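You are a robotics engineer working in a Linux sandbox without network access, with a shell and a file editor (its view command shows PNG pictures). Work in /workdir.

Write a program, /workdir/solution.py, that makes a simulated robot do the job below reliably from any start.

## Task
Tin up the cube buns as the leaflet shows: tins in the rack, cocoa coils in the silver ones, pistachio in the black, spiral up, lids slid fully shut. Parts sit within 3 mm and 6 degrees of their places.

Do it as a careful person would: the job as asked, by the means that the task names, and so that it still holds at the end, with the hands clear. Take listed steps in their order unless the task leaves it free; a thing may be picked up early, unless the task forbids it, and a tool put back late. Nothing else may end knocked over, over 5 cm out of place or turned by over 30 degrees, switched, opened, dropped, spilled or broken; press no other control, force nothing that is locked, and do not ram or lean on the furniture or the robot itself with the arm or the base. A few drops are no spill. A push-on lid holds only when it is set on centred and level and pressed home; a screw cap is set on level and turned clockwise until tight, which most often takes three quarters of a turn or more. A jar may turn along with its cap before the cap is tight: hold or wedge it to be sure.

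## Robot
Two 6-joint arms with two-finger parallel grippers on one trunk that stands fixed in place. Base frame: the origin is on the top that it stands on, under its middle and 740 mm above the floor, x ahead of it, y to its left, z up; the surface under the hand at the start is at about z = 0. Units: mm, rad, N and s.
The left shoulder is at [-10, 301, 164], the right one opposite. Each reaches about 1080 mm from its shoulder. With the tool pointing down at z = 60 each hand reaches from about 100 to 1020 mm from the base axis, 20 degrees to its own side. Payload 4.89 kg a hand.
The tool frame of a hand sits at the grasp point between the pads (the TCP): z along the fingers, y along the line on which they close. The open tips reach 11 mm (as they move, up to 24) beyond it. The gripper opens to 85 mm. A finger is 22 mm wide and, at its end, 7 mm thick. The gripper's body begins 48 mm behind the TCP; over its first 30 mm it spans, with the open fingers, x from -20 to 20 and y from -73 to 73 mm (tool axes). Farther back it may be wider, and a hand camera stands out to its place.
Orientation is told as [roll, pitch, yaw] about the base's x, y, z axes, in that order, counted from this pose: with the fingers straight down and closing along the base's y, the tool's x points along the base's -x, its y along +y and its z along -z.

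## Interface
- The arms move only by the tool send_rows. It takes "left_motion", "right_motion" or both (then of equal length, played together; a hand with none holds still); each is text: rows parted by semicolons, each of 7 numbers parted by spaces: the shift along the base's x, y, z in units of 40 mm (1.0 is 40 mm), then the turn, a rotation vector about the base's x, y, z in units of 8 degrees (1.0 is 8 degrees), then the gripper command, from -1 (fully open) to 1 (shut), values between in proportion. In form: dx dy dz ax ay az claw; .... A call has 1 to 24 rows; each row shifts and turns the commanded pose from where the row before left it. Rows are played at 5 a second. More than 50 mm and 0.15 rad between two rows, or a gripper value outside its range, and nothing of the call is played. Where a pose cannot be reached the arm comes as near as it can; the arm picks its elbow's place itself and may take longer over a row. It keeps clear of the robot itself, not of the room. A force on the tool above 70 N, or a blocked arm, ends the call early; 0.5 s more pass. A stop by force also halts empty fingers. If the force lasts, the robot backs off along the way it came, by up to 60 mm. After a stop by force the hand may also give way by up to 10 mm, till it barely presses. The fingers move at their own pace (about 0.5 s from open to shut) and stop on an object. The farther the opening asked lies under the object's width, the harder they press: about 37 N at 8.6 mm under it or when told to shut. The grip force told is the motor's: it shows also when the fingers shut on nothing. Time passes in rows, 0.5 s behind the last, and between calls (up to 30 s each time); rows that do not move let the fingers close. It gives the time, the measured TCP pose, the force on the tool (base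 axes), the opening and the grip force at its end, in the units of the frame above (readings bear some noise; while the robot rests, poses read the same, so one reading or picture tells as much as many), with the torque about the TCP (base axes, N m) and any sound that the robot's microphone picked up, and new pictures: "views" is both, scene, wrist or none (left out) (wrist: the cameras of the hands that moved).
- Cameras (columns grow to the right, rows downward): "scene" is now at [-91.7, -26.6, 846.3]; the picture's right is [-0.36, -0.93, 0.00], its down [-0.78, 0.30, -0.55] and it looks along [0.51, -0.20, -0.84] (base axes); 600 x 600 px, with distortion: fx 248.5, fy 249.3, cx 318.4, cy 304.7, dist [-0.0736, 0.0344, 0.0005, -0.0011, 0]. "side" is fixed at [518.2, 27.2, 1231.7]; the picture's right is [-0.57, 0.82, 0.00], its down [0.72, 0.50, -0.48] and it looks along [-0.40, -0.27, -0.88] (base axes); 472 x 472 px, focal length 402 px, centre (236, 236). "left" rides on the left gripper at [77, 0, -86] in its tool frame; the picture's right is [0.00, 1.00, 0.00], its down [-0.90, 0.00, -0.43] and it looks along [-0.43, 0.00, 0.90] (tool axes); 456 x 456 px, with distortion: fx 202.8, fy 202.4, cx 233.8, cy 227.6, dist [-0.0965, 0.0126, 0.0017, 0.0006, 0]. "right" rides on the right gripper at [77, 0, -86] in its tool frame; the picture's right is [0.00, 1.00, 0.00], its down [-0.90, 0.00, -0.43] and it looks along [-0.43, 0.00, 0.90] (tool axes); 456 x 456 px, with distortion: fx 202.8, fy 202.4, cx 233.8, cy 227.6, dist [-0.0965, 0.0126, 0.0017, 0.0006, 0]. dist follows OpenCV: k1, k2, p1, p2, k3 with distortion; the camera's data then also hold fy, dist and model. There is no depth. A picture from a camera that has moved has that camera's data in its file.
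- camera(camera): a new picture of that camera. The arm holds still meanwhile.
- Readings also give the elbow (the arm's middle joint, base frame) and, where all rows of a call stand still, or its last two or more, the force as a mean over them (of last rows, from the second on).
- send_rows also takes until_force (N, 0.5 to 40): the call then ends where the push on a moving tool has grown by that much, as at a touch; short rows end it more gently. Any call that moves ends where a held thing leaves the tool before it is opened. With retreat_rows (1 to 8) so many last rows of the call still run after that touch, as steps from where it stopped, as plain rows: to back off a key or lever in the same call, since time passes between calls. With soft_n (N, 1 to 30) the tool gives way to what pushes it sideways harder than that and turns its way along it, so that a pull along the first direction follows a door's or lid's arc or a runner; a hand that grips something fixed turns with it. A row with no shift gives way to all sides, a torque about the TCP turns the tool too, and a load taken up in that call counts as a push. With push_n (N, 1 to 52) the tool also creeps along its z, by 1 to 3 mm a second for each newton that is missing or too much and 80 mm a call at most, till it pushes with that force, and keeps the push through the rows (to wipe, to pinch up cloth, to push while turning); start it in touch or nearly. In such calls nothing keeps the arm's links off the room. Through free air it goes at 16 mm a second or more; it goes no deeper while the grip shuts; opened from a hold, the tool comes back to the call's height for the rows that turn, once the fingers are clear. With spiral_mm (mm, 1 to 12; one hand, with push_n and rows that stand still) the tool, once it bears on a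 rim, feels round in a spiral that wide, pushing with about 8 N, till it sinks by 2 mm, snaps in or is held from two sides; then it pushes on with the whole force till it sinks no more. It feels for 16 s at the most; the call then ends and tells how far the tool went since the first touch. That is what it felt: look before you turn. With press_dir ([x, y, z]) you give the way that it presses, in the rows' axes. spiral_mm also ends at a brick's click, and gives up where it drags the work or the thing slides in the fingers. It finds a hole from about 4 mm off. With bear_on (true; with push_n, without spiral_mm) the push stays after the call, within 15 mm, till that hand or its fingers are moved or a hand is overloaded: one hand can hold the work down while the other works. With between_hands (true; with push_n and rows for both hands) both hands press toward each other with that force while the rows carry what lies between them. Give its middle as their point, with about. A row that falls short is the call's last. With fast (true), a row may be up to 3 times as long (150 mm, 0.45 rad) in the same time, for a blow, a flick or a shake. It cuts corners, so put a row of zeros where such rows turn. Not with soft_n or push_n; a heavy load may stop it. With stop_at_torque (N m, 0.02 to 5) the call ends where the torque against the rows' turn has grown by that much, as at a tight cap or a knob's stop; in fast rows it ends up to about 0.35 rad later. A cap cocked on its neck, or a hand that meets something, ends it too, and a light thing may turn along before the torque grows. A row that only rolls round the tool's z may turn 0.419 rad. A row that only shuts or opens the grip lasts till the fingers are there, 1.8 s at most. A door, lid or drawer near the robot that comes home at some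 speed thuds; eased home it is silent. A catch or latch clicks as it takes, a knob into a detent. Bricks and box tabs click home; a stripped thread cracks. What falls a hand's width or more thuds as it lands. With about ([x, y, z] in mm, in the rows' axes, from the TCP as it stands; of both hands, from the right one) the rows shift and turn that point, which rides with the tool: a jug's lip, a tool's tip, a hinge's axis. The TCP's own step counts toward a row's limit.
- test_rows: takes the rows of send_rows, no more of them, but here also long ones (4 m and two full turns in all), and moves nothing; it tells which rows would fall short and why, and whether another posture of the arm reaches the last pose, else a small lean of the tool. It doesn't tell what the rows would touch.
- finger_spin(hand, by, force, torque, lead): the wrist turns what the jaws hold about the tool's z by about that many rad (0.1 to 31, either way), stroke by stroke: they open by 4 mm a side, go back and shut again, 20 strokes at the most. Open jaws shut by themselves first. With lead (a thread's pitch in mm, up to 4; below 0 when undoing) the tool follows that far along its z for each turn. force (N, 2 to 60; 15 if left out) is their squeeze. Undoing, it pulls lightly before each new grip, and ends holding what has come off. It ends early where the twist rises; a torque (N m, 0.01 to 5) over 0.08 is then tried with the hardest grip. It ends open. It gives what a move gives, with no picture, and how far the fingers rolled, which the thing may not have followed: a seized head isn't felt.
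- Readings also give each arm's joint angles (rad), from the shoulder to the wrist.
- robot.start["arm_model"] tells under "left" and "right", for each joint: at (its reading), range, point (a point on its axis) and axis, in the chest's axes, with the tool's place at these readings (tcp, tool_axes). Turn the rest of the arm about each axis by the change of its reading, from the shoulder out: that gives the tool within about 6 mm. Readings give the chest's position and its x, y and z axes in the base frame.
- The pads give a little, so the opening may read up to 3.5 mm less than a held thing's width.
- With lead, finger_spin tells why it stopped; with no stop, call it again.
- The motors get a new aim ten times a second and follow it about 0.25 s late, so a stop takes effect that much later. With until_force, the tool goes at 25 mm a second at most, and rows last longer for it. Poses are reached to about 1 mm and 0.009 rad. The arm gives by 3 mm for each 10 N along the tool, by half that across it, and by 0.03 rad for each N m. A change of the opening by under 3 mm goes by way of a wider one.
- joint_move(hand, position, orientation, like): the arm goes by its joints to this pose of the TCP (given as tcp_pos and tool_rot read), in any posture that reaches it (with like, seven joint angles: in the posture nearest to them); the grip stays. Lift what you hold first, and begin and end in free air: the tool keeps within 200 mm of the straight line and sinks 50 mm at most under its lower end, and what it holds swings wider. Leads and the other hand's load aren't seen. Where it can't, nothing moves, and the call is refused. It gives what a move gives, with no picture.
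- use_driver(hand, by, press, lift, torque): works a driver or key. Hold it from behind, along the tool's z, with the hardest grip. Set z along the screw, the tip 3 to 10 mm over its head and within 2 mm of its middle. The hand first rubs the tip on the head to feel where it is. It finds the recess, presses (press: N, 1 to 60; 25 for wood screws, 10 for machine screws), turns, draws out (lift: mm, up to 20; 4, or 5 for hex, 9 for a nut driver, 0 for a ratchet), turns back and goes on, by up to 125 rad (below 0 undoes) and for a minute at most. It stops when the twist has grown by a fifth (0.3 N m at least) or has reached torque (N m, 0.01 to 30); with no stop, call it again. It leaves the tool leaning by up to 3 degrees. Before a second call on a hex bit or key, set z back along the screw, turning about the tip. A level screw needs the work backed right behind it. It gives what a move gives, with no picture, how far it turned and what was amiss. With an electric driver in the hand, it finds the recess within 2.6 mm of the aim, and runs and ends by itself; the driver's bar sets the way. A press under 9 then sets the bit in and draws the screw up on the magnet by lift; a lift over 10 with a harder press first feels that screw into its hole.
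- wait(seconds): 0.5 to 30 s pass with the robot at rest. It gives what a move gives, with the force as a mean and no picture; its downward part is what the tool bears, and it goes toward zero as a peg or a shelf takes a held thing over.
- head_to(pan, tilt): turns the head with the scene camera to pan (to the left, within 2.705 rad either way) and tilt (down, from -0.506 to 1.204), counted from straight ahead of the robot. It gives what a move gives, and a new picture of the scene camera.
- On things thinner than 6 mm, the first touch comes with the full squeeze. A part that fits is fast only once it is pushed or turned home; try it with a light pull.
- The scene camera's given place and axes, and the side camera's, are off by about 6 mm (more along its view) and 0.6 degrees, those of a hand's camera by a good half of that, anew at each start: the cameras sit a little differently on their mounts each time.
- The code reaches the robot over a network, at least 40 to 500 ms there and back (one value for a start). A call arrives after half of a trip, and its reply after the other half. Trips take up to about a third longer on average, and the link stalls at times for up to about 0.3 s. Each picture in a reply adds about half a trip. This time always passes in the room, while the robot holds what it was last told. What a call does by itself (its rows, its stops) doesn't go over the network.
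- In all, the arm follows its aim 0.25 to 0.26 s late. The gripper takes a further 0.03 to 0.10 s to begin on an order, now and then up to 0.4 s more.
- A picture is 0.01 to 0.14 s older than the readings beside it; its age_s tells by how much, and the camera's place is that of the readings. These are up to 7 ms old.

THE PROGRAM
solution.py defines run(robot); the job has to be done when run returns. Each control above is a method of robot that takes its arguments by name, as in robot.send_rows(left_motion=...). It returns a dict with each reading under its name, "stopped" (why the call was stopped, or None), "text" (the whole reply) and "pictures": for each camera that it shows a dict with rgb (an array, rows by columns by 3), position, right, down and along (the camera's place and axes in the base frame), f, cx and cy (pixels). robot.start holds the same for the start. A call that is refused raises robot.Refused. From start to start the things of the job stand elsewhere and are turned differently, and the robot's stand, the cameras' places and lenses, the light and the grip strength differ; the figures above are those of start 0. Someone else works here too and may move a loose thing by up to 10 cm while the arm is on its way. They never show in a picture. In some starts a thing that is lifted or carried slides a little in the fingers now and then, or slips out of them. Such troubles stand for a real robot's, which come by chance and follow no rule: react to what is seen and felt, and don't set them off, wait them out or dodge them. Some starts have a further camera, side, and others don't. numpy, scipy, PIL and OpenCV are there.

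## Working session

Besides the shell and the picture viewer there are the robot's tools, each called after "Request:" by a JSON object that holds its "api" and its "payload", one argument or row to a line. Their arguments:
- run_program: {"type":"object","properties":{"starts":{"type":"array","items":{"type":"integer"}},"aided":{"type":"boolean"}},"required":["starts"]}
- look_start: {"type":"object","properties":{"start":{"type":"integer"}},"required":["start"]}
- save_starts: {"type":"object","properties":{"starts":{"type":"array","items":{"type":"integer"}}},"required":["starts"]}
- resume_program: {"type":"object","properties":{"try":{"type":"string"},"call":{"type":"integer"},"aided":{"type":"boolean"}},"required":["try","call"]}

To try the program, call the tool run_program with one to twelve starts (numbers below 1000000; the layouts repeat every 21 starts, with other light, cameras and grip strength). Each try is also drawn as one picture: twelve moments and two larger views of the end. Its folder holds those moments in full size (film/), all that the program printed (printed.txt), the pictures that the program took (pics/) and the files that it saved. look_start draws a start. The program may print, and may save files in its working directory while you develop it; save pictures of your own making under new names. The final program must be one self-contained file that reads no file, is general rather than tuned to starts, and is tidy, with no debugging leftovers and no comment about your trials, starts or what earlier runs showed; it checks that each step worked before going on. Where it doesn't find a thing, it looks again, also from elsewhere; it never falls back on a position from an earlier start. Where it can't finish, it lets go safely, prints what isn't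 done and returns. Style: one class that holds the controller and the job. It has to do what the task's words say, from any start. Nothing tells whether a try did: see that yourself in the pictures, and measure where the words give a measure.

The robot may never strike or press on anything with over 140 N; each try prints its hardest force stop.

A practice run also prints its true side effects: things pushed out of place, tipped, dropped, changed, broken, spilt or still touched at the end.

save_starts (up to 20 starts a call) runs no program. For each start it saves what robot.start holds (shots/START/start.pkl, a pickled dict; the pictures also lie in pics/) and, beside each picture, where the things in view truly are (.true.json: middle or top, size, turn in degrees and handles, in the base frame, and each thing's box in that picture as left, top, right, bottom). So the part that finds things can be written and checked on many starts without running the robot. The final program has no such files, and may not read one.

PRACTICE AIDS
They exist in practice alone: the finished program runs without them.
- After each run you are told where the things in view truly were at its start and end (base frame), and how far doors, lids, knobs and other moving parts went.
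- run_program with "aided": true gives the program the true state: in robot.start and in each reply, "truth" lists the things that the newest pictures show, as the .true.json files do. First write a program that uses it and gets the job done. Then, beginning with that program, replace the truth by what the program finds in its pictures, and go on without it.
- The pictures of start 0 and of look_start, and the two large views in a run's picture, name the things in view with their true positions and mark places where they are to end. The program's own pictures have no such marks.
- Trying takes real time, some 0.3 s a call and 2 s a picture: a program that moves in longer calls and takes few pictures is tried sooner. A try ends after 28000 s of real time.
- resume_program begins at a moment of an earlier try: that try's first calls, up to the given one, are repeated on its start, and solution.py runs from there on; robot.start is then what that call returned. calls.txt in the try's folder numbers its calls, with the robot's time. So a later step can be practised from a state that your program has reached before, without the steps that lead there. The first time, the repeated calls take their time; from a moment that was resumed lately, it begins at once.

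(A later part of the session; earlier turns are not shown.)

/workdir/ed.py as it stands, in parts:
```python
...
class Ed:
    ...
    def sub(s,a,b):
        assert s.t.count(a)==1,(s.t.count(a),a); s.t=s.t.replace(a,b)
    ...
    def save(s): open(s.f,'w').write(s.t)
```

```bash
cd /workdir; sed -n 760,1090p buns.py
```

```text
        return score > 0.5

    def follow_rack(self, views, within=0.0):
        """Update the rack's place if it has shifted by more than so much; returns whether it is still about there."""
        if sum(len(self.visible(thing, view)[0]) for thing in self.assembly() for view in views) < 40:
            return True
        before = self.rack.pose
        score = self.fit(self.assembly(), views, (3, 3, 0, 0, 0, 1), 4)
        if score < self.rack_score or max(size(((self.rack.pose - before) @ slot)[:3, 3]) for slot in SLOTS) < within:
            self.move_rack(before)
        self.rack_lost = score < self.rack_score
        return not self.rack_lost

    def look_at_rack(self, count=None):
        return self.look_from([self.rack.pose @ at(x, y, 140, yaw) @ DOWN for x, y, yaw in RACK_VIEWS], 140, count)

    def regain_rack(self):
        """Find the rack anew; if it had not moved after all, ask less of its looks from now on."""
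        before = self.rack.pose
        if not self.find_rack(self.survey(self.hand)):
            self.move_rack(before)
        self.follow_rack(self.look_at_rack(3))
        if size(change(before, self.rack.pose)[0]) < 3:
            self.rack_score *= 0.8
        self.rack_lost = False

    def map_table(self, views):
        """Note the bare spots where a part can be put down, and where things lie that are not part of the job."""
        low = np.array([-80.0, -900.0])
        field, seen = self.level_edges(views, 0, low, (312, 720))
        lines = np.hypot(*field)
        clutter = cv2.dilate(cv2.blur(lines, (5, 5)) + (seen < 1), cv2.getStructuringElement(cv2.MORPH_ELLIPSE, (45, 45)))
        for cell in sorted(product(range(80, 196, 6), range(176, 548, 6)), key=lambda cell: clutter[cell]):
            spot = low + np.multiply(cell, CELL)
            if clutter[cell] < 0.25 and all(size(spot - other) > 70 for other in self.spots):
                self.spots.append(spot)
        self.spots += [centre(part)[:2] for kind in KINDS for part in self.parts(kind) if abs(part.pose[2, 3]) < 1]
        busy = low + 4 * CELL * np.argwhere(cv2.blur(lines, (21, 21))[::4, ::4] > 0.18)
        self.scenery = busy[self.room(np.insert(busy, 2, 10, axis=1)) > 50]

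    def illusory(self, part, views):
        """Whether a part fits the views only by chance: sunk in the table, refuted before, or made of the edges of other things."""
        refuted = sum(size(centre(part) - point) < 20 for point in self.illusions) > 1
        witnesses = sum(len(self.visible(part, view)[0]) > 8 for view in views)
        if grounded(part.kind, part.pose)[2, 3] > part.pose[2, 3] + 6 or tilt(part.pose) > 30 and (refuted or witnesses < 2):
            return True
        in_clutter = part.kind != "coil" and (size(self.scenery - centre(part)[:2]) < 20).any()
        if in_clutter and part.score < (0.74 if tilt(part.pose) < 1 else 0.85):
            return True
        borrowed = []
        for view in views:
            mask = np.zeros_like(view.clear)
            for thing in [thing for thing in self.things if thing.kind in OPAQUE] + [part]:
                middle, half = self.visible(thing, view)
                lines = self.pixels(view, np.stack([middle - half, middle, middle + half], 1))
                if thing is not part:
                    cv2.polylines(mask, list(lines.round().astype(np.int32)), False, 1, 4)
                elif len(lines):
                    borrowed += list(self.sample(mask, lines).min(1))
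        return np.mean(borrowed or [1]) > 0.45

    def discover(self, kind, views, low, high, rests, guesses=()):
        """Add the missing parts of a kind that the views show between two corners or near some guessed poses."""
        found = []
        for pose in self.candidates(kind, rests, views, low, high, 9 - len(self.parts(kind))) + list(guesses):
            part = Record(kind=kind, pose=pose, slot=None, sort=None)
            near = self.nearest(views, centre(part))
            part.score = self.locate(part, near)
            part.evidence = (part.score - 0.5) * sum(len(self.visible(part, view)[0]) for view in near)
            red, green, blue = self.tint(part, near)
            part.light = (red + green + blue) / 3
            if kind == "coil":
                part.sort = int(green > red)
            coloured = kind != "coil" or 0.12 < green - red and blue < green or -0.6 < green - red < -0.22
            if part.score > self.believable(part) and coloured and not self.illusory(part, near):
                found.append(part)
        found = [part for part in found if not any(other.evidence > part.evidence and self.overlap(part, other) for other in found)]
        new, missing = [], [sort for sort in (0, 1) for _ in range(2 - sum(part.sort == sort for part in self.parts(kind)))]
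        for part in sorted(found, key=lambda part: -part.score):
            others = self.parts(kind)
            if len(others) < 4 and not any(self.overlap(part, other) for other in others) \
                    and (part.sort is None or sum(other.sort == part.sort for other in others) < 2):
                self.things.append(part)
                new.append(part)
        if kind == "tin":
            for sort, tin in zip(missing, sorted(new, key=lambda tin: -tin.light)):
                tin.sort = sort if len(new) == len(missing) else int(tin.light < -1.1)

    def overlap(self, part, other):
        return size((centre(part) - centre(other)) * (1, 1, 0.5)) < 28

    def rests(self, kind, *heights, ways=RESTS):
        return [(at(z=z) @ grounded(kind, about(MIDDLE[kind], turn)), yaws) for z in heights for turn, yaws in ways[kind]]

    def rack_guesses(self, kind, point):
        """Poses in which a tin or a lid that fell near a point may lie in or on its slot."""
        seats = [self.seat(kind, slot) for slot in self.open_slots(kind)]
        if kind == "tin":
            ways = [at(), at(z=25)] + [at(yaw=side + corner) @ at(x, 0, z) @ turned(y=lean) @ at(z=-28, yaw=spin + corner)
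                                       for corner, x, z, lean in ((0, 0, 39, 35), (45, 8, 47, 50))
                                       for side, spin in product(range(0, 360, 90), (0, 90))]
        else:
            ways = [at(0, y, z) for y, z in product(range(0, 60, 6), (0, 5)) if kind == "lid"]
        return [seat @ way for seat in seats if size(seat[:2, 3] - point[:2]) < 110 for way in ways]

    def seek(self, kind, point, *guesses):
        """Look for a part that was lost sight of: nearby first, then on and in the rack, then all over the table."""
        def missing():
            return len(self.parts(kind)) + len(self.askew) * (kind == "coil") < 4

        self.read = self.robot.wait(seconds=1)
        views = self.look_round(point, 180, ((0, 0), (120, 0), (50, 100), (50, -100)), 4)
        if not self.follow_rack(views, 1):
            self.regain_rack()
        guesses = [*guesses, *self.rack_guesses(kind, point)]
        self.discover(kind, views, point[:2] - 220, point[:2] + 220, self.rests(kind, 2), guesses)
        tins = sorted((tin for tin in self.parts("tin") if tin.slot is not None), key=lambda tin: size(centre(tin) - point))
        for tin in tins if kind == "coil" else ():
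            if missing() and tin.slot not in self.askew and not self.filling("lid", tin.slot):
                self.bed(tin.slot)
        if missing():
            self.discover(kind, views, point[:2] - 150, point[:2] + 150, self.rests(kind, 12, 28, 42, 58))
        if missing():
            self.discover(kind, views, point[:2] - 150, point[:2] + 150, self.rests(kind, 2, ways=LEANS))
        for hand in (self.hand, HANDS[self.hand == "left"]):
            if missing():
                self.discover(kind, self.survey(hand, 50), (-30, -850), (680, 850), self.rests(kind, 2))

    def explore(self):
        """Find the rack, calibrate the cameras on it, and find everything else."""
        far, close = [], []
        for hand in HANDS:
            far += self.survey(hand)
            self.find_leaflets(far)
            if not close and not self.find_rack(far):
                far += self.survey(hand, 50)
                if not self.find_rack(far):
                    raise RuntimeError("the rack was not found")
            close += self.look_at_rack()
            for reach in (7, 2):
                self.fit([self.rack], far + close, SLIDING, reach, mount_play=MOUNT_PLAY)
            self.sharpness[hand] *= np.clip(self.fit([self.rack], [v for v in far + close if v.hand == hand], FIXED, 1), 0.6, 1.3)
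        for kind in KINDS:
            self.discover(kind, far, (-60, -850), (680, 850), self.rests(kind, 2 * (kind == "coil"))[:1])
        self.map_table(far)

    # ---------------------------------------------------------------- Planning

    def grips(self, part):
        """Ways to hold an upright part: the tool's pose on it, the openings round it and a cost."""
        if part.kind == "tin":
            holds = [(0, 32, (0, 180), 70, 56, 0), (0, 34, (90, 270), 76, 64, 70), (-27, 36, (0, 180), 16, 2, 60), (27, 36, (0, 180), 16, 2, 60)]
        elif part.kind == "coil":
            holds = [(0, 17, range(0, 360, 30), 58, 42, 0)]
        else:
            holds = [(-30, 9.5, (0, 180), 18, 3, 0), (0, 1.5, (90, 270), 80, 70, 50)]
        grips = []
        for (y, tips, yaws, wide, width, cost), lean in product(holds, (0, -15, 15, -30, 30, -45, 45, -60, 60)):
            sine, cosine, tip = np.sin(np.radians(lean)), np.cos(np.radians(lean)), tip_reach(width)
            extra = abs(lean) * (part.kind == "coil")
            z = tips - extra / 6 + tip * cosine + 11 * abs(sine)
            grips += [Record(pose=at(0, y, z, yaw) @ at(x=0.6 * tip * sine) @ DOWN @ turned(y=lean), wide=wide, width=width, play=2.5,
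                             cost=cost + abs(lean) + extra + 60 * (abs(lean) > 45)) for yaw in yaws if width > 2 or abs(lean) < 40]
        return grips

    def strain(self, hand, pose, gap, skip, least=0.0):
        """Cost of a tool pose by reach, wrist roll and room; infinite where it won't do."""
        (bearing, radius), roll = self.bearing(hand, pose), abs(self.roll(hand, pose))
        if not 150 < radius < 905 or roll > 168:
            return np.inf
        across = at(yaw=bearing)[:3, 1]
        link = np.cross(pose[:3, 2], across)
        wrist = apply(pose, (0, 0, -WRIST))
        joint = wrist - WRIST_LINK * link / size(link)
        points = np.r_[apply(pose, hand_points(gap)), [wrist, joint, joint + SIDE[hand] * WRIST_OFFSET * across]]
        bulge = np.r_[np.zeros(len(points) - 3), [WRIST_RADIUS] * 3]
        rooms = self.room(points, skip) - bulge
        room = rooms.min()
        if room < least or (points[:, 2] - 1.6 * bulge).min() < 1:
            return np.inf
        failures = sum(h == hand and size((old - pose)[:2, 3]) < 20 and abs(old - pose)[:3, :3].max() < 0.2 for h, old in self.spoiled)
        crowding = max(0, 260 - size(pose[:2, 3] - self.base[HANDS[hand == "left"]]))
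        return (max(0, 290 - radius) / 3 + max(0, radius - 840) / 3 + max(0, roll - 110) / 4 + roll / 40 + crowding / 2
                + 4 * max(0, 8 - room) + 0.6 * max(0, 30 - room) + 2.5 * max(0, 30 - rooms[-3:].min()) + 40 * failures)

    def seat(self, kind, slot):
        """Pose in which a part arrives at a slot."""
        if kind == "tin":
            return self.rack.pose @ SLOTS[slot]
        return self.filling("tin", slot).pose @ (at(z=RIM - 15) if kind == "coil" else at(0, LID_START, LID_FOOT))

    def plans(self, part, grips, goals, known):
        """Ways for either hand to carry a part to one of the goals: (pose, slot, turn in the slot, cost)."""
        plans = []
        for hand, grip in product(HANDS, grips):
            pick = part.pose @ grip.pose
            cost = grip.cost + self.strain(hand, pick, grip.wide, [part]) + 25 * (hand != self.hand)
            for goal, slot, spin, extra in goals if np.isfinite(cost) else ():
                place = goal @ at(yaw=spin) @ grip.pose
                key = hand, (place.round(1) + 0.0).tobytes()
                if key not in known:
                    skip = [part] + [thing for thing in self.things if slot is not None and thing.slot == slot]
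                    known[key] = self.strain(hand, place, grip.width + 8, skip)
                if np.isfinite(known[key]):
                    plans.append(Record(part=part, hand=hand, grip=grip, pick=pick, place=place, goal=goal, slot=slot, spin=spin,
                                        cost=cost + known[key] + extra, held=inverse(grip.pose)))
        return plans

    def direct_plans(self, part, known):
        spins = {"tin": (0, 180), "coil": range(0, 360, 30), "lid": (0,)}[part.kind]
        return self.plans(part, self.grips(part), [(self.seat(part.kind, slot), slot, spin, 0) for slot in self.open_slots(part.kind)
                                                   if part.sort in (None, slot % 2) for spin in spins], known)

    def table_goals(self, part, pose, count):
        """A part tilted as in the pose, set down with any turn on the free spots nearest to the rack or the part."""
        spots = [spot for spot in self.spots if self.room([(*spot, 20)], [part])[0] > 55]
        spots.sort(key=lambda spot: size(spot - centre(part)[:2]) + size(spot - centre(self.rack)[:2]))
        pose = grounded(part.kind, at(*-apply(pose, MIDDLE[part.kind])) @ pose)
        return [at(*spot, yaw=yaw) @ pose for spot in spots[:count] for yaw in range(0, 360, 30)]

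    def relay_plans(self, part, known):
        """Ways to put a part down where it is easier to take to a slot."""
        goals, before = [], part.pose
        for part.pose in self.table_goals(part, at(), 8):
            goals.append((part.pose, None, 0, 100 + min([plan.cost for plan in self.direct_plans(part, known)], default=np.inf)))
        part.pose = before
        return self.plans(part, self.grips(part), [goal for goal in goals if np.isfinite(goal[3])], known)

    def pinches(self, part):
        """Ways to hold a tumbled part from above, with the fingers closing on a line that is about level."""
        grips = []
        for (frame, depth, width, cost), side, lean in product(PINCHES[part.kind], (0, 180), np.arange(0, 360, 7.5)):
            pose = frame @ at(yaw=side) @ DOWN @ turned(y=lean)
            pick = part.pose @ pose
            tips = apply(pose, [(x, y * (width / 2 + 1), depth) for x, y in product((-11, 0, 11), (-1, 1))])
            if tilt(pick @ DOWN) < 70 and abs(pick[2, 1]) < 0.65 \
                    and self.unhidden(-1e5 * pose[:3, 2], tips, at(), OPAQUE[part.kind]).all():
                grips.append(Record(pose=pose @ at(z=depth - tip_reach(width)), wide=min(OPEN, 1.2 * width + 8), width=width, play=6,
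                                    cost=cost + 100 * abs(pick[2, 1])))
        return grips

    def righting_plans(self, part, turning):
        """Ways to put a tumbled part down on a free spot, as it is or turned towards upright; a lid falls flat from half way."""
        now, is_lid = tilt(part.pose), part.kind == "lid"
        angle = turning * (now - min(now / 2, 45 if is_lid else 15) if now < 120 else 105 if is_lid else 90)
        plans = []
        for grip in self.pinches(part):
            pick = part.pose @ grip.pose
            for axis in np.outer((1, -1), pick[:3, 1] * (1, 1, 0)) if now > 150 else [-split(part.pose)[0]]:
                turn = turned(*angle * axis / size(axis))
                lean = max(tilt(pick @ DOWN), tilt(turn @ pick @ DOWN))
                if lean < 48 + angle / 4:
                    goals = self.table_goals(part, turn @ part.pose, 6)
                    plans += self.plans(part, [grip], [(goal, None, 0, lean + tilt(goal)) for goal in goals], {})
        return plans

    def pouring_plans(self, slot):
        """Ways to take a tin from its pocket and tip it out low over a bare spot, so that a rolling coil stays within reach."""
        def stray(goal):
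            end = apply(goal, (0, 0, 400))[:2]
            return size(end - np.clip(end, (170, -400), (450, 400))) / 3

        tin = self.filling("tin", slot)
        grips = [grip for grip in self.grips(tin) if grip.width == 56]
        goals = [(at(z=z) @ goal, None, 0, 2 * z + stray(goal)) for sign, z in product((1, -1), (5, 20, 40))
                 for goal in self.table_goals(tin, turned(y=sign * POURING), 12)]
        plans = self.plans(tin, grips, goals, {})
        for plan in plans:
            plan.slot = slot
        return plans

    def on_rack(self, part):
        return part.slot is None and (abs(apply(inverse(self.rack.pose), centre(part))[:2]) < (195, 65)).all()

    def high(self, plan):
        """Height of the tool at which the part in it clears the rack and all that is or may be on it."""
        part, grip = plan.part, plan.grip.pose[:3, 3]
        others = [thing for thing in self.things if thing.kind in KINDS and thing is not part]
        lift = 120 if len(others) < 11 or any(map(self.on_rack, others)) else 100 if part.kind == "lid" else 80
        return lift + max(grip[2], size(grip - MIDDLE[part.kind]) + 35 * (tilt(part.pose) > 30))

    def first_reachable(self, plans):
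        """The cheapest plan that the robot says it can reach; plans of like cost are tried hand by hand."""
        known, hand = {}, self.hand
        for plan in sorted(plans, key=lambda plan: (plan.cost // 60, plan.hand != hand, plan.cost)):
            keys = [(plan.hand, (pose.round(1) + 0.0).tobytes()) for pose in (plan.pick, plan.place)]
            if len(known) < 150 and all(known.get(key, True) for key in keys):
                self.use(plan.hand)
                for key, pose in zip(keys, (plan.pick, plan.place)):
                    if key not in known:
                        known[key] = self.reachable(pose, self.high(plan))
                    if not known[key]:
                        self.spoiled.append((plan.hand, pose))
                        break
                else:
                    return plan
        return None

    def open_slots(self, kind):
        """Slots that wait for a part of this kind."""
        earlier = KINDS[:KINDS.index(kind)]
        return [slot for slot in range(4) if not self.filling(kind, slot) and all(self.filling(other, slot) for other in earlier)
                and slot not in self.askew]

    def choose(self, kind):
        """The easiest next step with a part of this kind; one that lies on the rack comes first."""
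        loose = [part for part in self.parts(kind) if part.slot is None
                 and any(part.sort in (None, slot % 2) for slot in self.open_slots(kind))]
        for parts in ([part for part in loose if self.on_rack(part)], loose):
            upright, known = [part for part in parts if tilt(part.pose) < 30], {}
            direct = [plan for part in upright for plan in self.direct_plans(part, known)]
            plan = (self.first_reachable([plan for plan in direct if plan.cost < 130])
                    or self.first_reachable([plan for plan in direct if plan.cost >= 130]
                                            + [plan for part in upright for plan in self.relay_plans(part, known)]))
            for turning in (True, False):
                plan = plan or self.first_reachable([plan for part in parts if tilt(part.pose) >= 30
                                                     for plan in self.righting_plans(part, turning)])
            if plan:
                return plan
        return None

    # ---------------------------------------------------------------- Handling

    def inspect(self, plan):
        """Look at the part closely from two places and end over it; returns whether it is where it was thought to be."""
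        part, high = plan.part, max(self.high(plan), plan.pick[2, 3] + 60)
        hover = self.ascent(plan.pick, high)[-1]
        ahead = at(yaw=split(hover @ DOWN)[1])
        shifts = [apply(ahead, shift) for shift in ((80, 0, 10), (30, 70, 10), (30, -70, 10), (-50, 0, 20), (0, 45, 20), (0, -45, 20))]
        views = self.look_at_end(part) if part.kind != "lid" and 60 < tilt(part.pose) < 120 else []
        views += self.look_from([at(*shift) @ hover for shift in shifts], high, 1)
```

```bash
cd /workdir; sed -n 1090,1417p buns.py
```

```text
        views += self.look_from([at(*shift) @ hover for shift in shifts], high, 1)
        self.travel(hover, high, gap=OPEN)
        views.append(self.look())
        least = self.believable(part) * (0.9 if tilt(part.pose) > 30 else 1)
        return self.locate(part, views) > least and (len(self.visible(part, views[-1])[0]) < 10
                                                     or self.fit([part], views[-1:], FIXED, 1) > 0.8 * least)

    def runner(self, lid):
        """The tin on whose flanges a lid lies, if there is one."""
        for tin in self.parts("tin"):
            local = inverse(tin.pose) @ lid.pose
            if tin.slot is not None and (abs(local[:3, 3] - (0, -20, LID_FOOT)) < (8, 38, 9)).all() and size(change(at(), local)[1]) < 15:
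                return tin
        return None

    def holding(self, plan):
        return self.gap[self.hand] < plan.grip.width and abs(self.width() - plan.grip.width) < plan.grip.play + 1 and self.width() > 0.8

    def grasp(self, plan):
        """Take hold of a part from above and lift it."""
        part, grip = plan.part, plan.grip
        plan.pick = part.pose @ grip.pose
        *between, top = self.ascent(plan.pick, max(plan.pick[2, 3] + 30, self.aim[self.hand][2, 3] - 25))
        self.go(top, gap=grip.wide, rest=1)
        why = self.settle(*between, plan.pick, within=1.5)
        if why and size(change(self.tool(self.hand), plan.pick)[0]) > grip.play + 1.5:
            raise RuntimeError(why)
        self.go(gap=grip.width - (6 if part.kind == "coil" else 11), rest=1)
        if not self.holding(plan):
            self.go(gap=grip.wide, rest=1)
            raise RuntimeError("the fingers did not close on the part")
        tin = part.kind == "lid" and self.runner(part)
        if tin:
            back = LID_START - 12 - (inverse(tin.pose) @ part.pose)[1, 3]
            self.go(at(*back * tin.pose[:3, 1]) @ self.aim[self.hand], step=4, until_force=12)
        self.go(*self.ascent(self.aim[self.hand], max(self.high(plan), plan.pick[2, 3] + 30)), step=25)

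    def check_hold(self, plan):
        """See how the part sits in the fingers by now, and that the rack is still in its place."""
        part, view = plan.part, self.look()
        gripped = view.tool @ inverse(plan.grip.pose)

        def slide(pose):
            return (pose @ plan.grip.pose - view.tool)[:3, 3]

        def doubt(pose):
            x, y, z = slide(pose)
            return 0.02 * np.hypot(np.hypot(x, y), max(0, z - 2)) + (0 if part.kind == "lid" else 0.012) * max(0, -z)

        swings, play = ((0,), SLIPPING) if part.kind == "coil" else ((0, 7, -7), SWINGING)
        guesses = [at(z=-z) @ view.tool @ turned(y=swing) @ inverse(plan.grip.pose) for z, swing in product((-4, 0, 4, 8, 12), swings)]
        self.fit_best(part, guesses, [view], play, doubt, axes=view.tool)
        if part.kind == "coil":
            self.orient(part, [view])
        turn = change(part.pose, gripped)[1]
        if size(turn) < {"tin": 0, "coil": 6, "lid": 3}[part.kind]:
            part.pose = about(centre(part), turned(*turn)) @ part.pose
        score = self.fit([part], [view], SLIPPING, 2, axes=view.tool)
        if not self.holding(plan) or score < 0.75 * GOOD or size(turn) > 18 or part.kind == "lid" and slide(part.pose)[2] < -8:
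            raise RuntimeError("the part has slipped")
        plan.held = inverse(view.tool) @ part.pose
        if not self.follow_rack([view], 1.5):
            raise RuntimeError("the rack has moved")

    def aim_at(self, plan, y=0.0, z=0.0):
        """Tool pose that brings the held part to its seat, or this far from it."""
        return self.seat(plan.part.kind, plan.slot) @ at(0, y, z, plan.spin) @ inverse(plan.held)

    def release(self, plan, rise=50):
        self.go(gap=plan.grip.width + 10, rest=1)
        self.go(*self.ascent(self.aim[self.hand], self.aim[self.hand][2, 3] + rise))

    def put_down(self, plan, place):
        """Lower the held part onto the table with the tool in this pose, and let go."""
        self.hover(plan, place)
        self.follow(at(z=30) @ place, at(z=8) @ place, until_force=4)
        if self.tool(self.hand)[2, 3] > place[2, 3] + 22:
            raise RuntimeError("something is in the way")
        self.follow(at(z=-8) @ place, step=2, until_force=3)
        self.release(plan)

    def hover(self, plan, pose):
        """Carry the held part to above where it is with the tool in this pose."""
        self.travel(self.ascent(pose, max(self.high(plan), pose[2, 3] + 30))[-1], self.high(plan))

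    def insert_tin(self, plan):
        self.hover(plan, self.aim_at(plan))
        for _ in range(3):
            self.check_hold(plan)
            self.go(self.aim_at(plan, z=58))
            self.settle(self.aim_at(plan, z=33))
            self.follow(self.aim_at(plan, z=-4), until_force=6)
            if self.tool(self.hand)[2, 3] < self.aim_at(plan, z=8)[2, 3]:
                return self.release(plan, 70)
            self.go(at_height(self.aim[self.hand], self.high(plan)))
        raise RuntimeError("the tin does not go into its pocket")

    def insert_coil(self, plan):
        """The fingers don't fit in beside the coil: they stop over the rim and ease open till it slides down."""
        self.hover(plan, self.aim_at(plan))
        for _ in range(3):
            self.check_hold(plan)
            low = self.aim_at(plan)
            low = at(z=self.filling("tin", plan.slot).pose[2, 3] + RIM + 2 - apply(low, hand_points(plan.grip.width))[:, 2].min()) @ low
            self.settle(at(z=20) @ low)
            self.settle(low)
            if self.tool(self.hand)[2, 3] < low[2, 3] + 4:
                for slack in (-1.2, -0.5, 1):
                    self.follow(gap=plan.grip.width + slack, rest=3)
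                    if self.read[self.hand + "_grip_force"] < 0.6:
                        break
                    self.follow(gap=plan.grip.width - 6, rest=1)
                return self.release(plan)
            self.go(at_height(self.aim[self.hand], self.high(plan)))
        raise RuntimeError("the coil does not go into its tin")

    def insert_lid(self, plan):
        """Lay the lid's lip on the near ends of the flanges and slide it along them to its stop."""
        self.hover(plan, self.aim_at(plan, y=20))
        self.follow(self.aim_at(plan, 20, 20), self.aim_at(plan, z=16), until_force=6)
        for _ in range(2):
            self.check_hold(plan)
            self.settle(self.aim_at(plan, z=4), within=0.6)
            touched = self.shift(z=-9, step=1, until_force=2.5)
            z = self.tool(self.hand)[2, 3] - self.aim_at(plan)[2, 3] + 0.3
            if touched and abs(z) < 4:
                jammed = any(self.follow(self.aim_at(plan, y, z), step=4, until_force=6) for y in (20, 44))
                if not jammed:
                    self.follow(self.aim_at(plan, 52.5, z), step=1.5, until_force=9)
                    return self.release(plan)
            if not self.holding(plan):
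                break
            self.follow(self.aim_at(plan, -8, z), step=4, until_force=12)
            self.go(self.aim_at(plan, -8, 16), self.aim_at(plan, z=16), until_force=8)
        raise RuntimeError("the lid does not slide on")

    def verify(self, part, slot):
        """Look at a tin or a lid that was put into a slot and note whether it sits there; returns whether it was seen."""
        is_lid = part.kind == "lid"
        holder, place = (self.filling("tin", slot), at(0, LID_SHUT, LID_FOOT)) if is_lid else (self.rack, SLOTS[slot])
        self.forget(part)
        part.pose = holder.pose @ place
        views = self.look_round(part.pose[:3, 3], 140, ((10, 0), (100, 0), (50, 60), (50, -60)), 2)
        self.things.append(part)
        self.follow_rack(views)
        seat = holder.pose @ place
        guesses = [seat] + [seat @ at(0, y, z) for y, z in product((-5, 0, 5), (0, 4.5)) if is_lid and (y or z)]
        score = self.fit_best(part, guesses, views, (4, 4, 3, 3, 3, 3), lambda pose: 0.006 * size(change(seat, pose)[0]))
        (x, y, z), turn = change(at(), inverse(seat) @ part.pose)
        if score > GOOD and abs(x) < 2.7 and -2.3 < y < 2.7 and abs(z) < 2.2 and size(turn) < 4.5:
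            part.pose, part.slot = seat @ at(x, y, 0, turn[2]), slot
            if not is_lid and self.content(part, views):
                self.bed(slot)
        return score > GOOD

    def content(self, tin, views):
        """The coil that the views show in a tin, if any; it has the tin's slot if it lies flat with its spiral up."""
        coil = Record(kind="coil", pose=tin.pose @ at(z=FLOOR), slot=None)
        red, green, blue = self.tint(coil, views)
        if blue - red > 0.2:
            return None
        coil.sort = int(green > red)
        offsets = [offset for clear, offset in self.spirals(coil, coil.pose, views) if clear > 0.65]
        if offsets and np.ptp(offsets, axis=0).max() < 3:
            top = coil.pose = coil.pose @ at(*np.mean(offsets, 0))
            if self.fit([coil], views, (1, 1, 0, 0, 0, 0), 1.5) > 0.5:
                coil.slot = tin.slot
            coil.pose = (coil.pose + top) / 2
        return coil

    def bed(self, slot):
        """Press flat and centre what lies in a tin, or note that it has to come out; returns whether anything lies there."""
        tin, presses = self.filling("tin", slot), 0
        for attempt in range(8):
            views = self.look_round(tin.pose[:3, 3], 140, ((77, 0), (25, 0), (60, 35), (60, -35)), 2)
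            if not views:
                raise RuntimeError("the tin can't be looked into")
            self.forget(self.filling("coil", slot))
            self.follow_rack(views)
            self.fit([tin], views, (2, 2, 0, 0, 0, 1), 2)
            coil = self.content(tin, views)
            if not coil:
                return False
            off = (coil.pose - tin.pose)[:2, 3]
            presses += coil.slot is None
            if coil.sort != slot % 2 or presses > 2:
                break
            if coil.slot is not None and size(off) < max(1.7, 1 + 0.2 * attempt):
                self.things.append(coil)
                return True
            self.nudge(coil, tin, off)
        self.askew.add(slot)
        return True

    def nudge(self, coil, tin, off):
        """Press a coil flat and drag it to the middle of its tin with the shut fingertips on its top."""
        top = at(*off / 2) @ tin.pose @ at(z=FLOOR + COIL_HEIGHT)
        grips = [Record(pose=at(0, 0, COIL_HEIGHT + 2 * abs(lean) / 15, yaw) @ DOWN @ turned(y=lean) @ at(z=-tip_reach(0)), cost=3 * abs(lean))
                 for yaw, lean in product(range(0, 360, 90), (0, -15, 15))]
        poses = [top @ at(z=-COIL_HEIGHT) @ grip.pose for grip in grips]
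        plans = [Record(part=coil, hand=hand, grip=grip, pick=pose, place=pose,
                        cost=grip.cost + self.strain(hand, pose, 0, [tin]) + 40 * (hand != self.hand)
                        + size(change(self.aim[hand], pose)[1]) / 20) for hand, (grip, pose) in product(HANDS, zip(grips, poses))]
        plan = self.first_reachable([plan for plan in plans if np.isfinite(plan.cost)])
        if not plan:
            raise RuntimeError("the coil can't be reached in its tin")
        self.travel(at(z=45) @ plan.pick, 110, gap=0, rest=2)
        self.settle(at(z=6) @ plan.pick, within=1.5)
        self.shift(z=-11, step=10, until_force=3)
        self.follow(push_n=4, rest=3)
        self.shift(*-off, step=0.7, push_n=4, rest=1)
        self.go(at(z=70) @ self.aim[self.hand])

    def pour(self, plan):
        """Tip the held tin out over the table, draw it back from what comes out, and right it."""
        pivot, axis = apply(plan.goal, MIDDLE["tin"]), split(plan.goal)[0] / POURING
        arc = [at(z=back / 2) @ about(pivot, turned(*-back * axis)) @ plan.place for back in np.linspace(70, 0, 15)]
        away = at(*-30 * plan.goal[:3, 2]) @ plan.place
        self.travel(arc[0], self.high(plan))
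        self.go(*arc, rest=4)
        self.go(away, plan.place, away, at(z=40) @ away, rest=2)
        self.go(at(z=60) @ arc[0])

    def carry_out(self, plan):
        """Do one step; returns whether the part's place is known afterwards."""
        part, before = plan.part, plan.part.pose
        pouring = part.slot is not None
        if not self.inspect(plan):
            self.spoiled.append((plan.hand, plan.pick))
            self.illusions.append(apply(before, MIDDLE[part.kind]))
            return False
        shift, turn = change(before, part.pose)
        if size(shift) > 8 or size(turn) > 15:
            return True
        self.askew.discard(part.slot)
        part.slot = None
        self.grasp(plan)
        if plan.slot is None:
            self.put_down(plan, plan.place)
            part.pose = plan.goal
            return False
        if pouring:
            self.pour(plan)
        getattr(self, "insert_" + part.kind)(plan)
        if part.kind != "coil":
            return self.verify(part, plan.slot)
        self.forget(part)
        return self.bed(plan.slot)

    def back_out(self, plan):
        """After a failed step: put back what is still in the hand, and rise. Returns where the part may be."""
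        self.read = self.robot.wait(seconds=0.5)
        where = self.tool(self.hand)[:3, 3]
        if self.holding(plan):
            try:
                self.put_down(plan, plan.pick)
            except RuntimeError:
                if self.holding(plan):
                    self.shift(z=-self.aim[self.hand][2, 3], until_force=4)
            where = self.tool(self.hand)[:3, 3]
        if self.gap[self.hand] < plan.grip.width and self.width() > 1:
            self.follow(gap=plan.grip.width + 10, rest=1)
        self.rise(140)
        return where

    def attempt(self, plan):
        """Carry out a plan; after trouble, back out and look for the part again."""
        try:
            if self.carry_out(plan):
                return
            where = centre(plan.part)
        except RuntimeError as trouble:
            print(f"Trouble with a {plan.part.kind}: {trouble}")
            if str(trouble) != LOST:
                self.spoiled += [(plan.hand, plan.pick), (plan.hand, plan.place)]
            where = self.back_out(plan)
        self.askew.discard(plan.part.slot)
        self.forget(plan.part)
        if self.rack_lost:
            self.regain_rack()
        self.seek(plan.part.kind, where, plan.pick @ inverse(plan.grip.pose))

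    def step(self):
        """Do the next thing that is due; returns whether there was any."""
        for slot in self.askew:
            plan = self.first_reachable(self.pouring_plans(slot))
            if plan:
                self.attempt(plan)
                self.seek("coil", apply(plan.goal, (0, 0, RIM)))
                return True
        for kind in KINDS:
            if self.open_slots(kind) and self.searches[kind] < 3:
                plan = self.choose(kind)
                if plan:
                    self.attempt(plan)
                else:
                    self.searches[kind] += 1
                    for part in self.parts(kind):
                        if part.slot is None:
                            self.illusions.append(centre(part))
                            self.forget(part)
                    self.seek(kind, centre(self.rack))
                return True
        return False

    def work(self):
        for self.hand in HANDS:
            self.rise(ABOVE_ALL + 40)
        explored = False
        for _ in range(60):
            try:
                if not explored:
                    self.explore()
                    explored = True
                if not self.step():
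                    break
            except (RuntimeError, self.robot.Refused) as trouble:
                print(f"Trouble: {trouble}")
                self.rise(180)
                if not explored:
                    break
        self.rise(180)
        undone = [f"{kind} {slot + 1}" for kind in KINDS for slot in range(4) if not self.filling(kind, slot)]
        print("Not in place: " + ", ".join(undone) if undone else "All four buns are tinned up.")


def run(robot):
    Baker(robot).work()
```

```bash
cd /workdir; cat exp.py; echo ------; cat solution.py; echo -----; cat dev.py; echo ----; cat ed.py; cat res.py; cat lg.sh
```

```text
from dev import *
def setup(robot,cls=Dev):
    C=pickle.load(open('/workdir/jams.pkl','rb')); c=C[min(C,key=lambda k:abs(k-robot.start['time']))]; s=c['shot']
    s0=pickle.load(open('/workdir/shots/0/start.pkl','rb'))
    class R:
        start=dict(s0,**{k:v for k,v in robot.start.items() if k!='pictures'}); Refused=robot.Refused
        def __getattr__(self,k): return getattr(robot,k)
    e=cls(R()); e.mount=dict(s['mount']); e.sharpness=dict(s['sharp']); e.rig=s['rig']; e.things=[Record(**t) for t in s['things']]; e.rack=e.parts('rack')[0]; e.hand=s['hand']
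    e.gap[e.hand]=max(0,c['w']-11); part=min([p for p in e.parts('lid') if p.slot is None],key=lambda p:size(p.pose[:2,3]-c['xy']))
    want=inverse(e.seat('lid',c['slot'])@at(z=16))@e.tool(e.hand)
    grip=min(e.grips(part),key=lambda g:sum(map(size,change(g.pose,want))))
    return e,Record(part=part,hand=e.hand,grip=grip,pick=part.pose@grip.pose,slot=c['slot'],spin=0,held=inverse(grip.pose))
def state(e,plan,tag='',zero=None):
    seat=e.seat('lid',plan.slot); d,t=change(at(),inverse(seat)@e.tool(e.hand)@plan.held)
    F=np.array(e.read[e.hand+'_contact_force'])@seat[:3,:3]; M=np.array(e.read[e.hand+'_moment'])@seat[:3,:3]
    print(tag,d,'F',F,'M',np.round(M*100),'w',e.width())
def truth(e,plan):
    e.look(); c=e.seat('lid',plan.slot)[:3,3]
    print('  truth',[(t['name'][:5],t['centre'],t['yaw'],t['tilt'],t['foot_top_z']) for t in e.truth if size(np.subtract(t['centre'],c)[:2])<62 and 'coil' not in t['name']])
------
import sys; sys.path.insert(0,'/workdir')
from exp import *
def run(robot):
    e,plan=setup(robot)
    e.check_hold(plan); e.settle(e.aim_at(plan,z=4),within=0.6); e.follow(rest=2); state(e,plan,'over')
    t=e.shift(z=-9,step=1,until_force=2.5); state(e,plan,'touch'); z=e.tool(e.hand)[2,3]-e.aim_at(plan)[2,3]+0.3
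    e.follow(rest=2); state(e,plan,'rest'); truth(e,plan)
    for y in range(0,26,3):
        e.follow(e.aim_at(plan,y,z),step=3,rest=2); state(e,plan,y)
        if size(e.read[e.hand+'_contact_force'])>7: break
    truth(e,plan)
-----
"""Logging wrapper for development runs."""
import sys; sys.path.insert(0,'/workdir')
import importlib.util, pickle, time, traceback, shutil, os
from buns import *
import buns
cv2.setNumThreads(1)
np.set_printoptions(suppress=True,precision=1,linewidth=200)
NAME={'tin':'cube tin','coil':'dough coil','lid':'sliding lid','rack':'tin rack','leaflet':'leaflet'}
def P(p): return f"({p[0,3]:.1f},{p[1,3]:.1f},{p[2,3]:.1f} y{split(p)[1]:.0f} t{tilt(p):.0f})"
class Proxy:
    def __init__(s,robot,dev): s.r=robot; s.d=dev; s.start=robot.start; s.Refused=robot.Refused
    def __getattr__(s,k): return getattr(s.r,k)
    def camera(s,camera):
        r=s.r.camera(camera=camera); p=dict(r['pictures'][camera]); p['png']=cv2.imencode('.png',p.pop('rgb'))[1]
        s.d.truth=r.get('truth',[])
        st=[f.name for f in traceback.extract_stack() if f.filename.endswith('buns.py')]
        tag=next((n for n in st[::-1] if n not in('look','look_from','look_round')),'')
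        pickle.dump(dict(tag=tag,hand=camera,pic=p,truth=s.d.truth,read={k:v for k,v in s.d.read.items() if k not in('pictures','text','truth')},
            things=[dict(vars(t)) for t in s.d.things],mount=dict(s.d.mount),sharp=dict(s.d.sharpness),rig=s.d.rig),s.d.sf); s.d.sf.flush()
        s.d.n+=1
        return r
class Dev(Baker):
    n=0; truth=[]; depth=0; lastfit=0
    def __init__(s,robot):
        s.f=open('log.txt','w'); s.sf=open('shots.pkl','wb'); super().__init__(Proxy(robot,s))
    def log(s,*a): print(f"{s.read.get('time',0):.0f} #{s.n}",*a,file=s.f,flush=True)
    def err(s,part):
        c=[t for t in s.truth if NAME[part.kind] in t['name']]
        if not c: return ''
        m=apply(part.pose,(0,0,{'tin':28,'coil':13.7,'lid':12.7,'rack':15}[part.kind]))
        t=min(c,key=lambda t:size(m-t['centre'])); return f"ERR{m-t['centre']} tilt{t['tilt']}"
    def fit(s,*a,**k):
        s.lastfit=super().fit(*a,**k); return s.lastfit
    def fit_best(s,*a,**k):
        s.lastfit=super().fit_best(*a,**k); return s.lastfit
    def follow(s,*a,**k):
        why=super().follow(*a,**k)
        if why:
            st=[f.name for f in traceback.extract_stack() if f.filename.endswith('buns.py')]
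            s.log('    stop',st[-2:],why[:60],s.tool(s.hand)[:3,3],'F',np.array(s.read[s.hand+'_contact_force']),'w',s.width(),[v for k,v in s.read.items() if 'out of reach' in k])
        return why
    def explore(s):
        super().explore()
        s.log('EXPLORED sharp',s.sharpness,'mount',[np.r_[change(at(),m)] for m in s.mount.values()],'safe_x',round(s.safe_x),'spots',len(s.spots),'leaflets',[P(t.pose) for t in s.parts('leaflet')],'rack',P(s.rack.pose),'cpu',round(time.process_time()))
    def discover(s,kind,*a,**k):
        old=s.parts(kind); t0=time.process_time(); super().discover(kind,*a,**k)
        s.log('  discover',kind,[f"{P(p.pose)} s{p.sort} q{p.score:.2f} l{p.light:.1f} {s.err(p) if len(old)>2 else ''}" for p in s.parts(kind) if not any(p is o for o in old)],'cpu',round(time.process_time()-t0,1))
    def choose(s,kind):
        t0=time.process_time(); p=super().choose(kind)
        if p: s.log('PLAN',kind,P(p.part.pose),'->',p.slot if p.slot is not None else P(p.goal),p.hand,'lean %.0f/%.0f'%(tilt(p.pick@DOWN),tilt(p.place@DOWN)),'w',p.grip.width,'cost',round(p.cost),'cpu',round(time.process_time()-t0,1))
        else: s.log('NO PLAN',kind)
        return p
    def locate(s,*a,**k):
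        s.lastloc=super().locate(*a,**k); return s.lastloc
    def inspect(s,plan):
        b=plan.part.pose; r=super().inspect(plan); s.log('  inspect' if r else '  INSPECT FAILED',f'{s.lastloc:.2f} {s.lastfit:.2f}',P(plan.part.pose),change(b,plan.part.pose)[0],s.err(plan.part)); return r
    def follow_rack(s,views,within=0.0):
        s.pre=s.lastfit; b=s.rack.pose; s.lastfit=-1; r=super().follow_rack(views,within); s.rk=f"rack q{s.lastfit:.2f} {change(b,s.rack.pose)[0][:2]}"; return r
    def check_hold(s,plan):
        s.rk=''; s.pre=None
        try: super().check_hold(plan)
        finally:
            d=change(inverse(plan.grip.pose),inverse(s.tool(s.hand))@plan.part.pose)
            s.log('  hold q%.2f'%(s.pre or s.lastfit),*d,'w',s.width(),s.rk,s.err(plan.part),'tin '+s.err(s.filling('tin',plan.slot)) if plan.part.kind=='lid' else '')
    def verify(s,part,slot):
        r=super().verify(part,slot); ref=s.rack.pose@SLOTS[slot] if part.kind=='tin' else s.filling('tin',slot).pose
        s.log('  verify' if r and part.slot is not None else '  VERIFY FAILED',part.kind,r,'q%.2f'%s.lastfit,*change(at(),inverse(ref)@part.pose),s.rk,s.err(part)); return r
    def nudge(s,*a): s.log('  nudge'); return super().nudge(*a)
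    def content(s,tin,views):
        s.lastfit=-1; c=super().content(tin,views)
        if c: s.log('  content' if c.slot is not None else '  CONTENT ASKEW',c.sort,'q%.2f'%s.lastfit,(inverse(tin.pose)@c.pose)[:2,3],s.err(c),'tin',s.err(tin))
        return c
    def bed(s,slot):
        r=super().bed(slot)
        if not s.filling('coil',slot): s.log('  BED',slot,r,s.askew)
        return r
    def pour(s,plan): s.log('POUR',P(plan.goal),plan.hand,'lean %.0f/%.0f'%(tilt(plan.pick@DOWN),tilt(plan.place@DOWN)),'cost',round(plan.cost)); return super().pour(plan)
    def regain_rack(s): s.log('REGAIN RACK'); super().regain_rack(); s.log('  rack',P(s.rack.pose),s.rack_score,s.err(s.rack))
    def step(s):
        try: return super().step()
        except Exception as e: s.log('STEP ERROR',repr(e)); raise
    def seek(s,kind,point,*g):
        s.log('SEEK',kind,point); super().seek(kind,point,*g)
        s.log('  truth',[(t['centre'],t['tilt']) for t in s.truth if NAME[kind] in t['name'] and size(np.subtract(t['centre'],point)[:2])<200])
    def back_out(s,plan): s.log('BACK OUT holding',s.holding(plan),sys.exc_info()[1]); return super().back_out(plan)
    def work(s):
        try: super().work()
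        except Exception: s.log(traceback.format_exc()); raise
        finally: s.log('END cpu',round(time.process_time()))
def run(robot): Dev(robot).work()
----
import re
class Ed:
    def __init__(s,f='/workdir/buns.py'): s.f=f; s.t=open(f).read()
    def sub(s,a,b):
        assert s.t.count(a)==1,(s.t.count(a),a); s.t=s.t.replace(a,b)
    def meth(s,name,new):
        m=re.search(r'^    def '+name+r'\(.*?(?=^    def |^    # ---|^\ndef )',s.t,re.S|re.M); assert m,name
        s.t=s.t[:m.start()]+(new.strip('\n')+'\n'+('\n' if not s.t[m.end():].startswith('\ndef') else '\n') if new.strip() else '')+s.t[m.end():]
    def save(s): open(s.f,'w').write(s.t)
"""Judge runs from the last truth recorded in the log shots (aided runs)."""
import sys,glob,re,collections
for run in sorted(glob.glob(f'/workdir/runs/{sys.argv[1]}_*')):
    L=open(run+'/log.txt').read(); c=lambda k:len(re.findall(k,L))
    print(run.split('/')[-1],L.strip().split('\n')[-1],'| picks',c('PLAN'),'slip',c('BACK OUT.*left the tool'),'backout',c('BACK OUT'),'inspfail',c('INSPECT FAILED'),'verfail',c('VERIFY FAILED'),'nudge',c(r'\d  +nudge'),'askew',c('ASKEW'),'jam',c('genexpr'),'pour',c('POUR'),'noplan',c('NO PLAN'),'err',c('STEP ERROR|Traceback'),'|',open(run+'/printed.txt').read().strip().split('\n')[-1][:60])
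#!/bin/bash
# condensed log
grep -v "insert_tin'\] stopped in row 1\|\['nudge', 'shift'\]\|\['insert_lid', 'shift'\]" runs/$1/log.txt | sed -e 's/stopped in row [0-9]* ([a-z]* hand): //; s/the force on the tool changed/force/; s/np.float64//g; s/  */ /g; s/cpu [0-9.]*//; s/the commanded pose is now the measured one//' | cut -c1-${2:-200}
```

```bash
cd /workdir; cp buns.py old/buns_v8.py; python - <<'E'
from ed import Ed
e=Ed(); e.sub('{"tin": 0, "coil": 6, "lid": 3}','{"tin": 0, "coil": 6, "lid": 4.8}'); e.save()
E
```

```text
(no output)
```

Request:
{"api": "resume_program", "payload": {
  "try": "032_start181",
  "call": 456,
  "aided": true
}}

```text
start 181: the program ran to its end; ended at 601 s after 17 calls; force stops 0; side effects: cube lid2 is still touched; picture: runs/033_start181/film.png
truly, at the start (base frame, mm): tin rack middle [252.0, 50.0, 15.0], turned -90.0 degrees; cube tin middle [101.0, 96.0, 28.0], turned -80.0 degrees; cocoa dough coil middle [371.0, -13.0, 22.0], turned -67.0 degrees; sliding lid middle [142.0, -206.0, 13.0], turned -28.0 degrees; cube tin middle [139.0, 223.0, 28.0], turned -105.0 degrees; pistachio dough coil middle [404.0, -161.0, 18.0], turned 59.0 degrees; sliding lid middle [439.0, -283.0, 13.0], turned -17.0 degrees; cube tin middle [468.0, 416.0, 28.0], turned -2.0 degrees; cocoa dough coil middle [421.0, 239.0, 14.0], turned -38.0 degrees; sliding lid middle [256.0, -420.0, 13.0], turned 167.0 degrees; cube tin middle [247.0, 376.0, 28.0], turned -143.0 degrees; pistachio dough coil middle [413.0, 333.0, 14.0], turned 96.0 degrees; sliding lid middle [257.0, -221.0, 13.0], turned -24.0 degrees; leaflet middle [588.0, 122.0, 133.0], turned -90.0 degrees; pastry board middle [407.0, 5.0, 4.0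], turned -81.0 degrees
truly, at the end (base frame, mm): tin rack middle [252.0, 50.0, 15.0], turned -90.0 degrees; cube tin middle [262.0, 181.0, 31.0], turned -90.0 degrees; cocoa dough coil middle [263.0, 183.0, 21.0], turned -92.0 degrees; sliding lid middle [260.0, 78.0, 68.0], turned -86.0 degrees; cube tin middle [262.0, 94.0, 31.0], turned -90.0 degrees; pistachio dough coil middle [259.0, 93.0, 21.0], turned 64.0 degrees; sliding lid middle [263.0, -82.0, 67.0], turned -90.0 degrees; cube tin middle [262.0, 7.0, 31.0], turned -90.0 degrees; cocoa dough coil middle [262.0, 8.0, 21.0], turned -93.0 degrees; sliding lid middle [237.0, 180.0, 67.0], turned -90.0 degrees; cube tin middle [262.0, -81.0, 31.0], turned -90.0 degrees; pistachio dough coil middle [262.0, -81.0, 21.0], turned 38.0 degrees; sliding lid middle [263.0, 8.0, 67.0], turned -90.0 degrees; pastry board middle [407.0, 5.0, 4.0], turned -81.0 degrees; leaflet middle [588.0, 122.0, 133.0], turned -90.0 degrees; docker handle middle [264.0, 576.0, 12.0], turned -87.0 degrees
over [-0.2 -0.4  3.5] F [ 0.1  0.4 -0.6] M [ 0.  0. -1.] w 2.7
touch [-1.2 -1.4 -1.6] F [0.5 0.  1. ] M [5. 1. 0.] w 3.2
rest [-1.5 -1.9 -1.5] F [-0.4 -0.2  0.9] M [ 4.  2. -1.] w 3.2
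  truth [('cube ', [262.0, 182.0, 31.0], -90.0, 0, [3.0, 59.0]), ('slidi', [211.0, 182.0, 66.0], -90.0, 1, [53.0, 79.0])]
0 [ 0.  -0.1 -1.1] F [ 0.6 -0.2  0.8] M [ 3.  1. -1.] w 3.0
3 [ 1.4  2.6 -0.9] F [-0.6  0.1  2.1] M [3. 2. 3.] w 3.0
6 [ 0.1  5.3 -1.3] F [-0.   0.3  0. ] M [2. 2. 1.] w 3.5
9 [-0.   8.4 -1. ] F [-1.3 -0.5  1.1] M [2. 1. 7.] w 3.5
12 [-0.3 10.5 -1.3] F [-0.4 -1.2  1.8] M [7. 3. 9.] w 3.5
15 [-0.2 14.8 -1.1] F [-2.8 -0.4  1.3] M [1. 5. 7.] w 3.5
18 [ 0.2 17.  -0.8] F [-3.3 -0.4  0.5] M [ 1.  8. 15.] w 3.5
21 [-0.3 21.  -1.1] F [-2.  -1.6  2.9] M [1. 4. 5.] w 3.5
24 [-0.3 24.2 -1. ] F [-0.5 -0.7  3.3] M [1. 3. 4.] w 3.5
  truth [('cube ', [262.0, 181.0, 31.0], -90.0, 0, [3.0, 59.0]), ('slidi', [237.0, 180.0, 67.0], -90.0, 1, [53.0, 80.0])]
```

Request:
{"api": "resume_program", "payload": {
  "try": "032_start177",
  "call": 497,
  "aided": true
}}

```text
start 177: the program ran to its end; ended at 647 s after 17 calls; force stops 0; side effects: cube lid1 is still touched; picture: runs/034_start177/film.png
truly, at the start (base frame, mm): tin rack middle [270.0, 14.0, 15.0], turned -90.0 degrees; cube tin middle [251.0, 328.0, 28.0], turned -25.0 degrees; cocoa dough coil middle [392.0, 128.0, 22.0], turned 134.0 degrees; sliding lid middle [200.0, -249.0, 13.0], turned 176.0 degrees; cube tin middle [140.0, 238.0, 28.0], turned 173.0 degrees; pistachio dough coil middle [104.0, 71.0, 14.0], turned -20.0 degrees; sliding lid middle [246.0, -350.0, 13.0], turned -118.0 degrees; cube tin middle [357.0, 404.0, 28.0], turned 12.0 degrees; cocoa dough coil middle [534.0, 403.0, 14.0], turned -101.0 degrees; sliding lid middle [408.0, -340.0, 13.0], turned 143.0 degrees; cube tin middle [423.0, 306.0, 28.0], turned 66.0 degrees; pistachio dough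 coil middle [90.0, -35.0, 14.0], turned 42.0 degrees; sliding lid middle [414.0, -148.0, 13.0], turned -43.0 degrees; leaflet middle [608.0, 139.0, 133.0], turned -87.0 degrees; pastry board middle [396.0, 77.0, 4.0], turned -90.0 degrees; brownie pack middle [146.0, -685.0, 9.0], turned -4.0 degrees
truly, at the end (base frame, mm): tin rack middle [271.0, 14.0, 15.0], turned -90.0 degrees; cube tin middle [281.0, -29.0, 31.0], turned -90.0 degrees; sliding lid middle [282.0, -29.0, 67.0], turned -90.0 degrees; cube tin middle [282.0, -118.0, 31.0], turned -90.0 degrees; pistachio dough coil middle [276.0, 55.0, 21.0], turned 42.0 degrees; sliding lid middle [256.0, 58.0, 67.0], turned -89.0 degrees; cube tin middle [280.0, 147.0, 31.0], turned 90.0 degrees; sliding lid middle [281.0, 146.0, 67.0], turned -90.0 degrees; cube tin middle [280.0, 59.0, 31.0], turned 90.0 degrees; pistachio dough coil middle [284.0, -116.0, 21.0], turned -50.0 degrees; sliding lid middle [283.0, -119.0, 67.0], turned -90.0 degrees; pastry board middle [396.0, 77.0, 4.0], turned -90.0 degrees; leaflet middle [608.0, 139.0, 133.0], turned -87.0 degrees
over [ 0.2 -0.2  3.8] F [-0.5 -0.1  0.5] M [-3. -1.  1.] w 2.6
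touch [0.8 0.1 0.6] F [0.7 0.2 1.5] M [ 6. -0.  0.] w 3.2
rest [0.8 0.1 0.6] F [-0.1  0.7  1.8] M [ 8. -1.  2.] w 3.2
  truth [('tin r', [271.0, 14.0, 15.0], -90.0, 0, [0.0, 29.0]), ('slidi', [232.0, 58.0, 66.0], -89.0, 1, [53.0, 79.0]), ('cube ', [279.0, 59.0, 31.0], 90.0, 0, [3.0, 59.0])]
0 [-0.3 -0.   0.7] F [-0.1 -0.6  0.4] M [ 2. -0.  1.] w 2.6
3 [-0.2  2.8  0.8] F [ 0.9 -0.2  0.6] M [0. 5. 6.] w 2.6
6 [-0.2  5.   0.2] F [-0.1 -0.7  2.7] M [ 8.  5. -5.] w 3.2
9 [0.3 8.4 0.9] F [-0.4 -0.1  0.7] M [2. 2. 1.] w 3.2
12 [ 0.6 12.   1. ] F [ 0.8 -0.1 -0.3] M [1. 1. 1.] w 2.8
15 [ 0.7 15.1  1.1] F [-1.   0.1  0.1] M [2. 3. 0.] w 2.8
18 [ 1.1 18.5  1.5] F [-0.3  0.1 -0.1] M [ 1. -0.  6.] w 2.8
21 [ 0.5 21.3  1.2] F [ 0.5 -0.2  2.2] M [  7. -10.  -6.] w 2.8
24 [ 0.6 24.1  1.5] F [-1.1  0.   1.1] M [-3. -3.  3.] w 2.8
  truth [('tin r', [271.0, 14.0, 15.0], -90.0, 0, [0.0, 29.0]), ('slidi', [256.0, 58.0, 67.0], -89.0, 1, [54.0, 80.0]), ('cube ', [280.0, 59.0, 31.0], 90.0, 0, [3.0, 59.0])]
```

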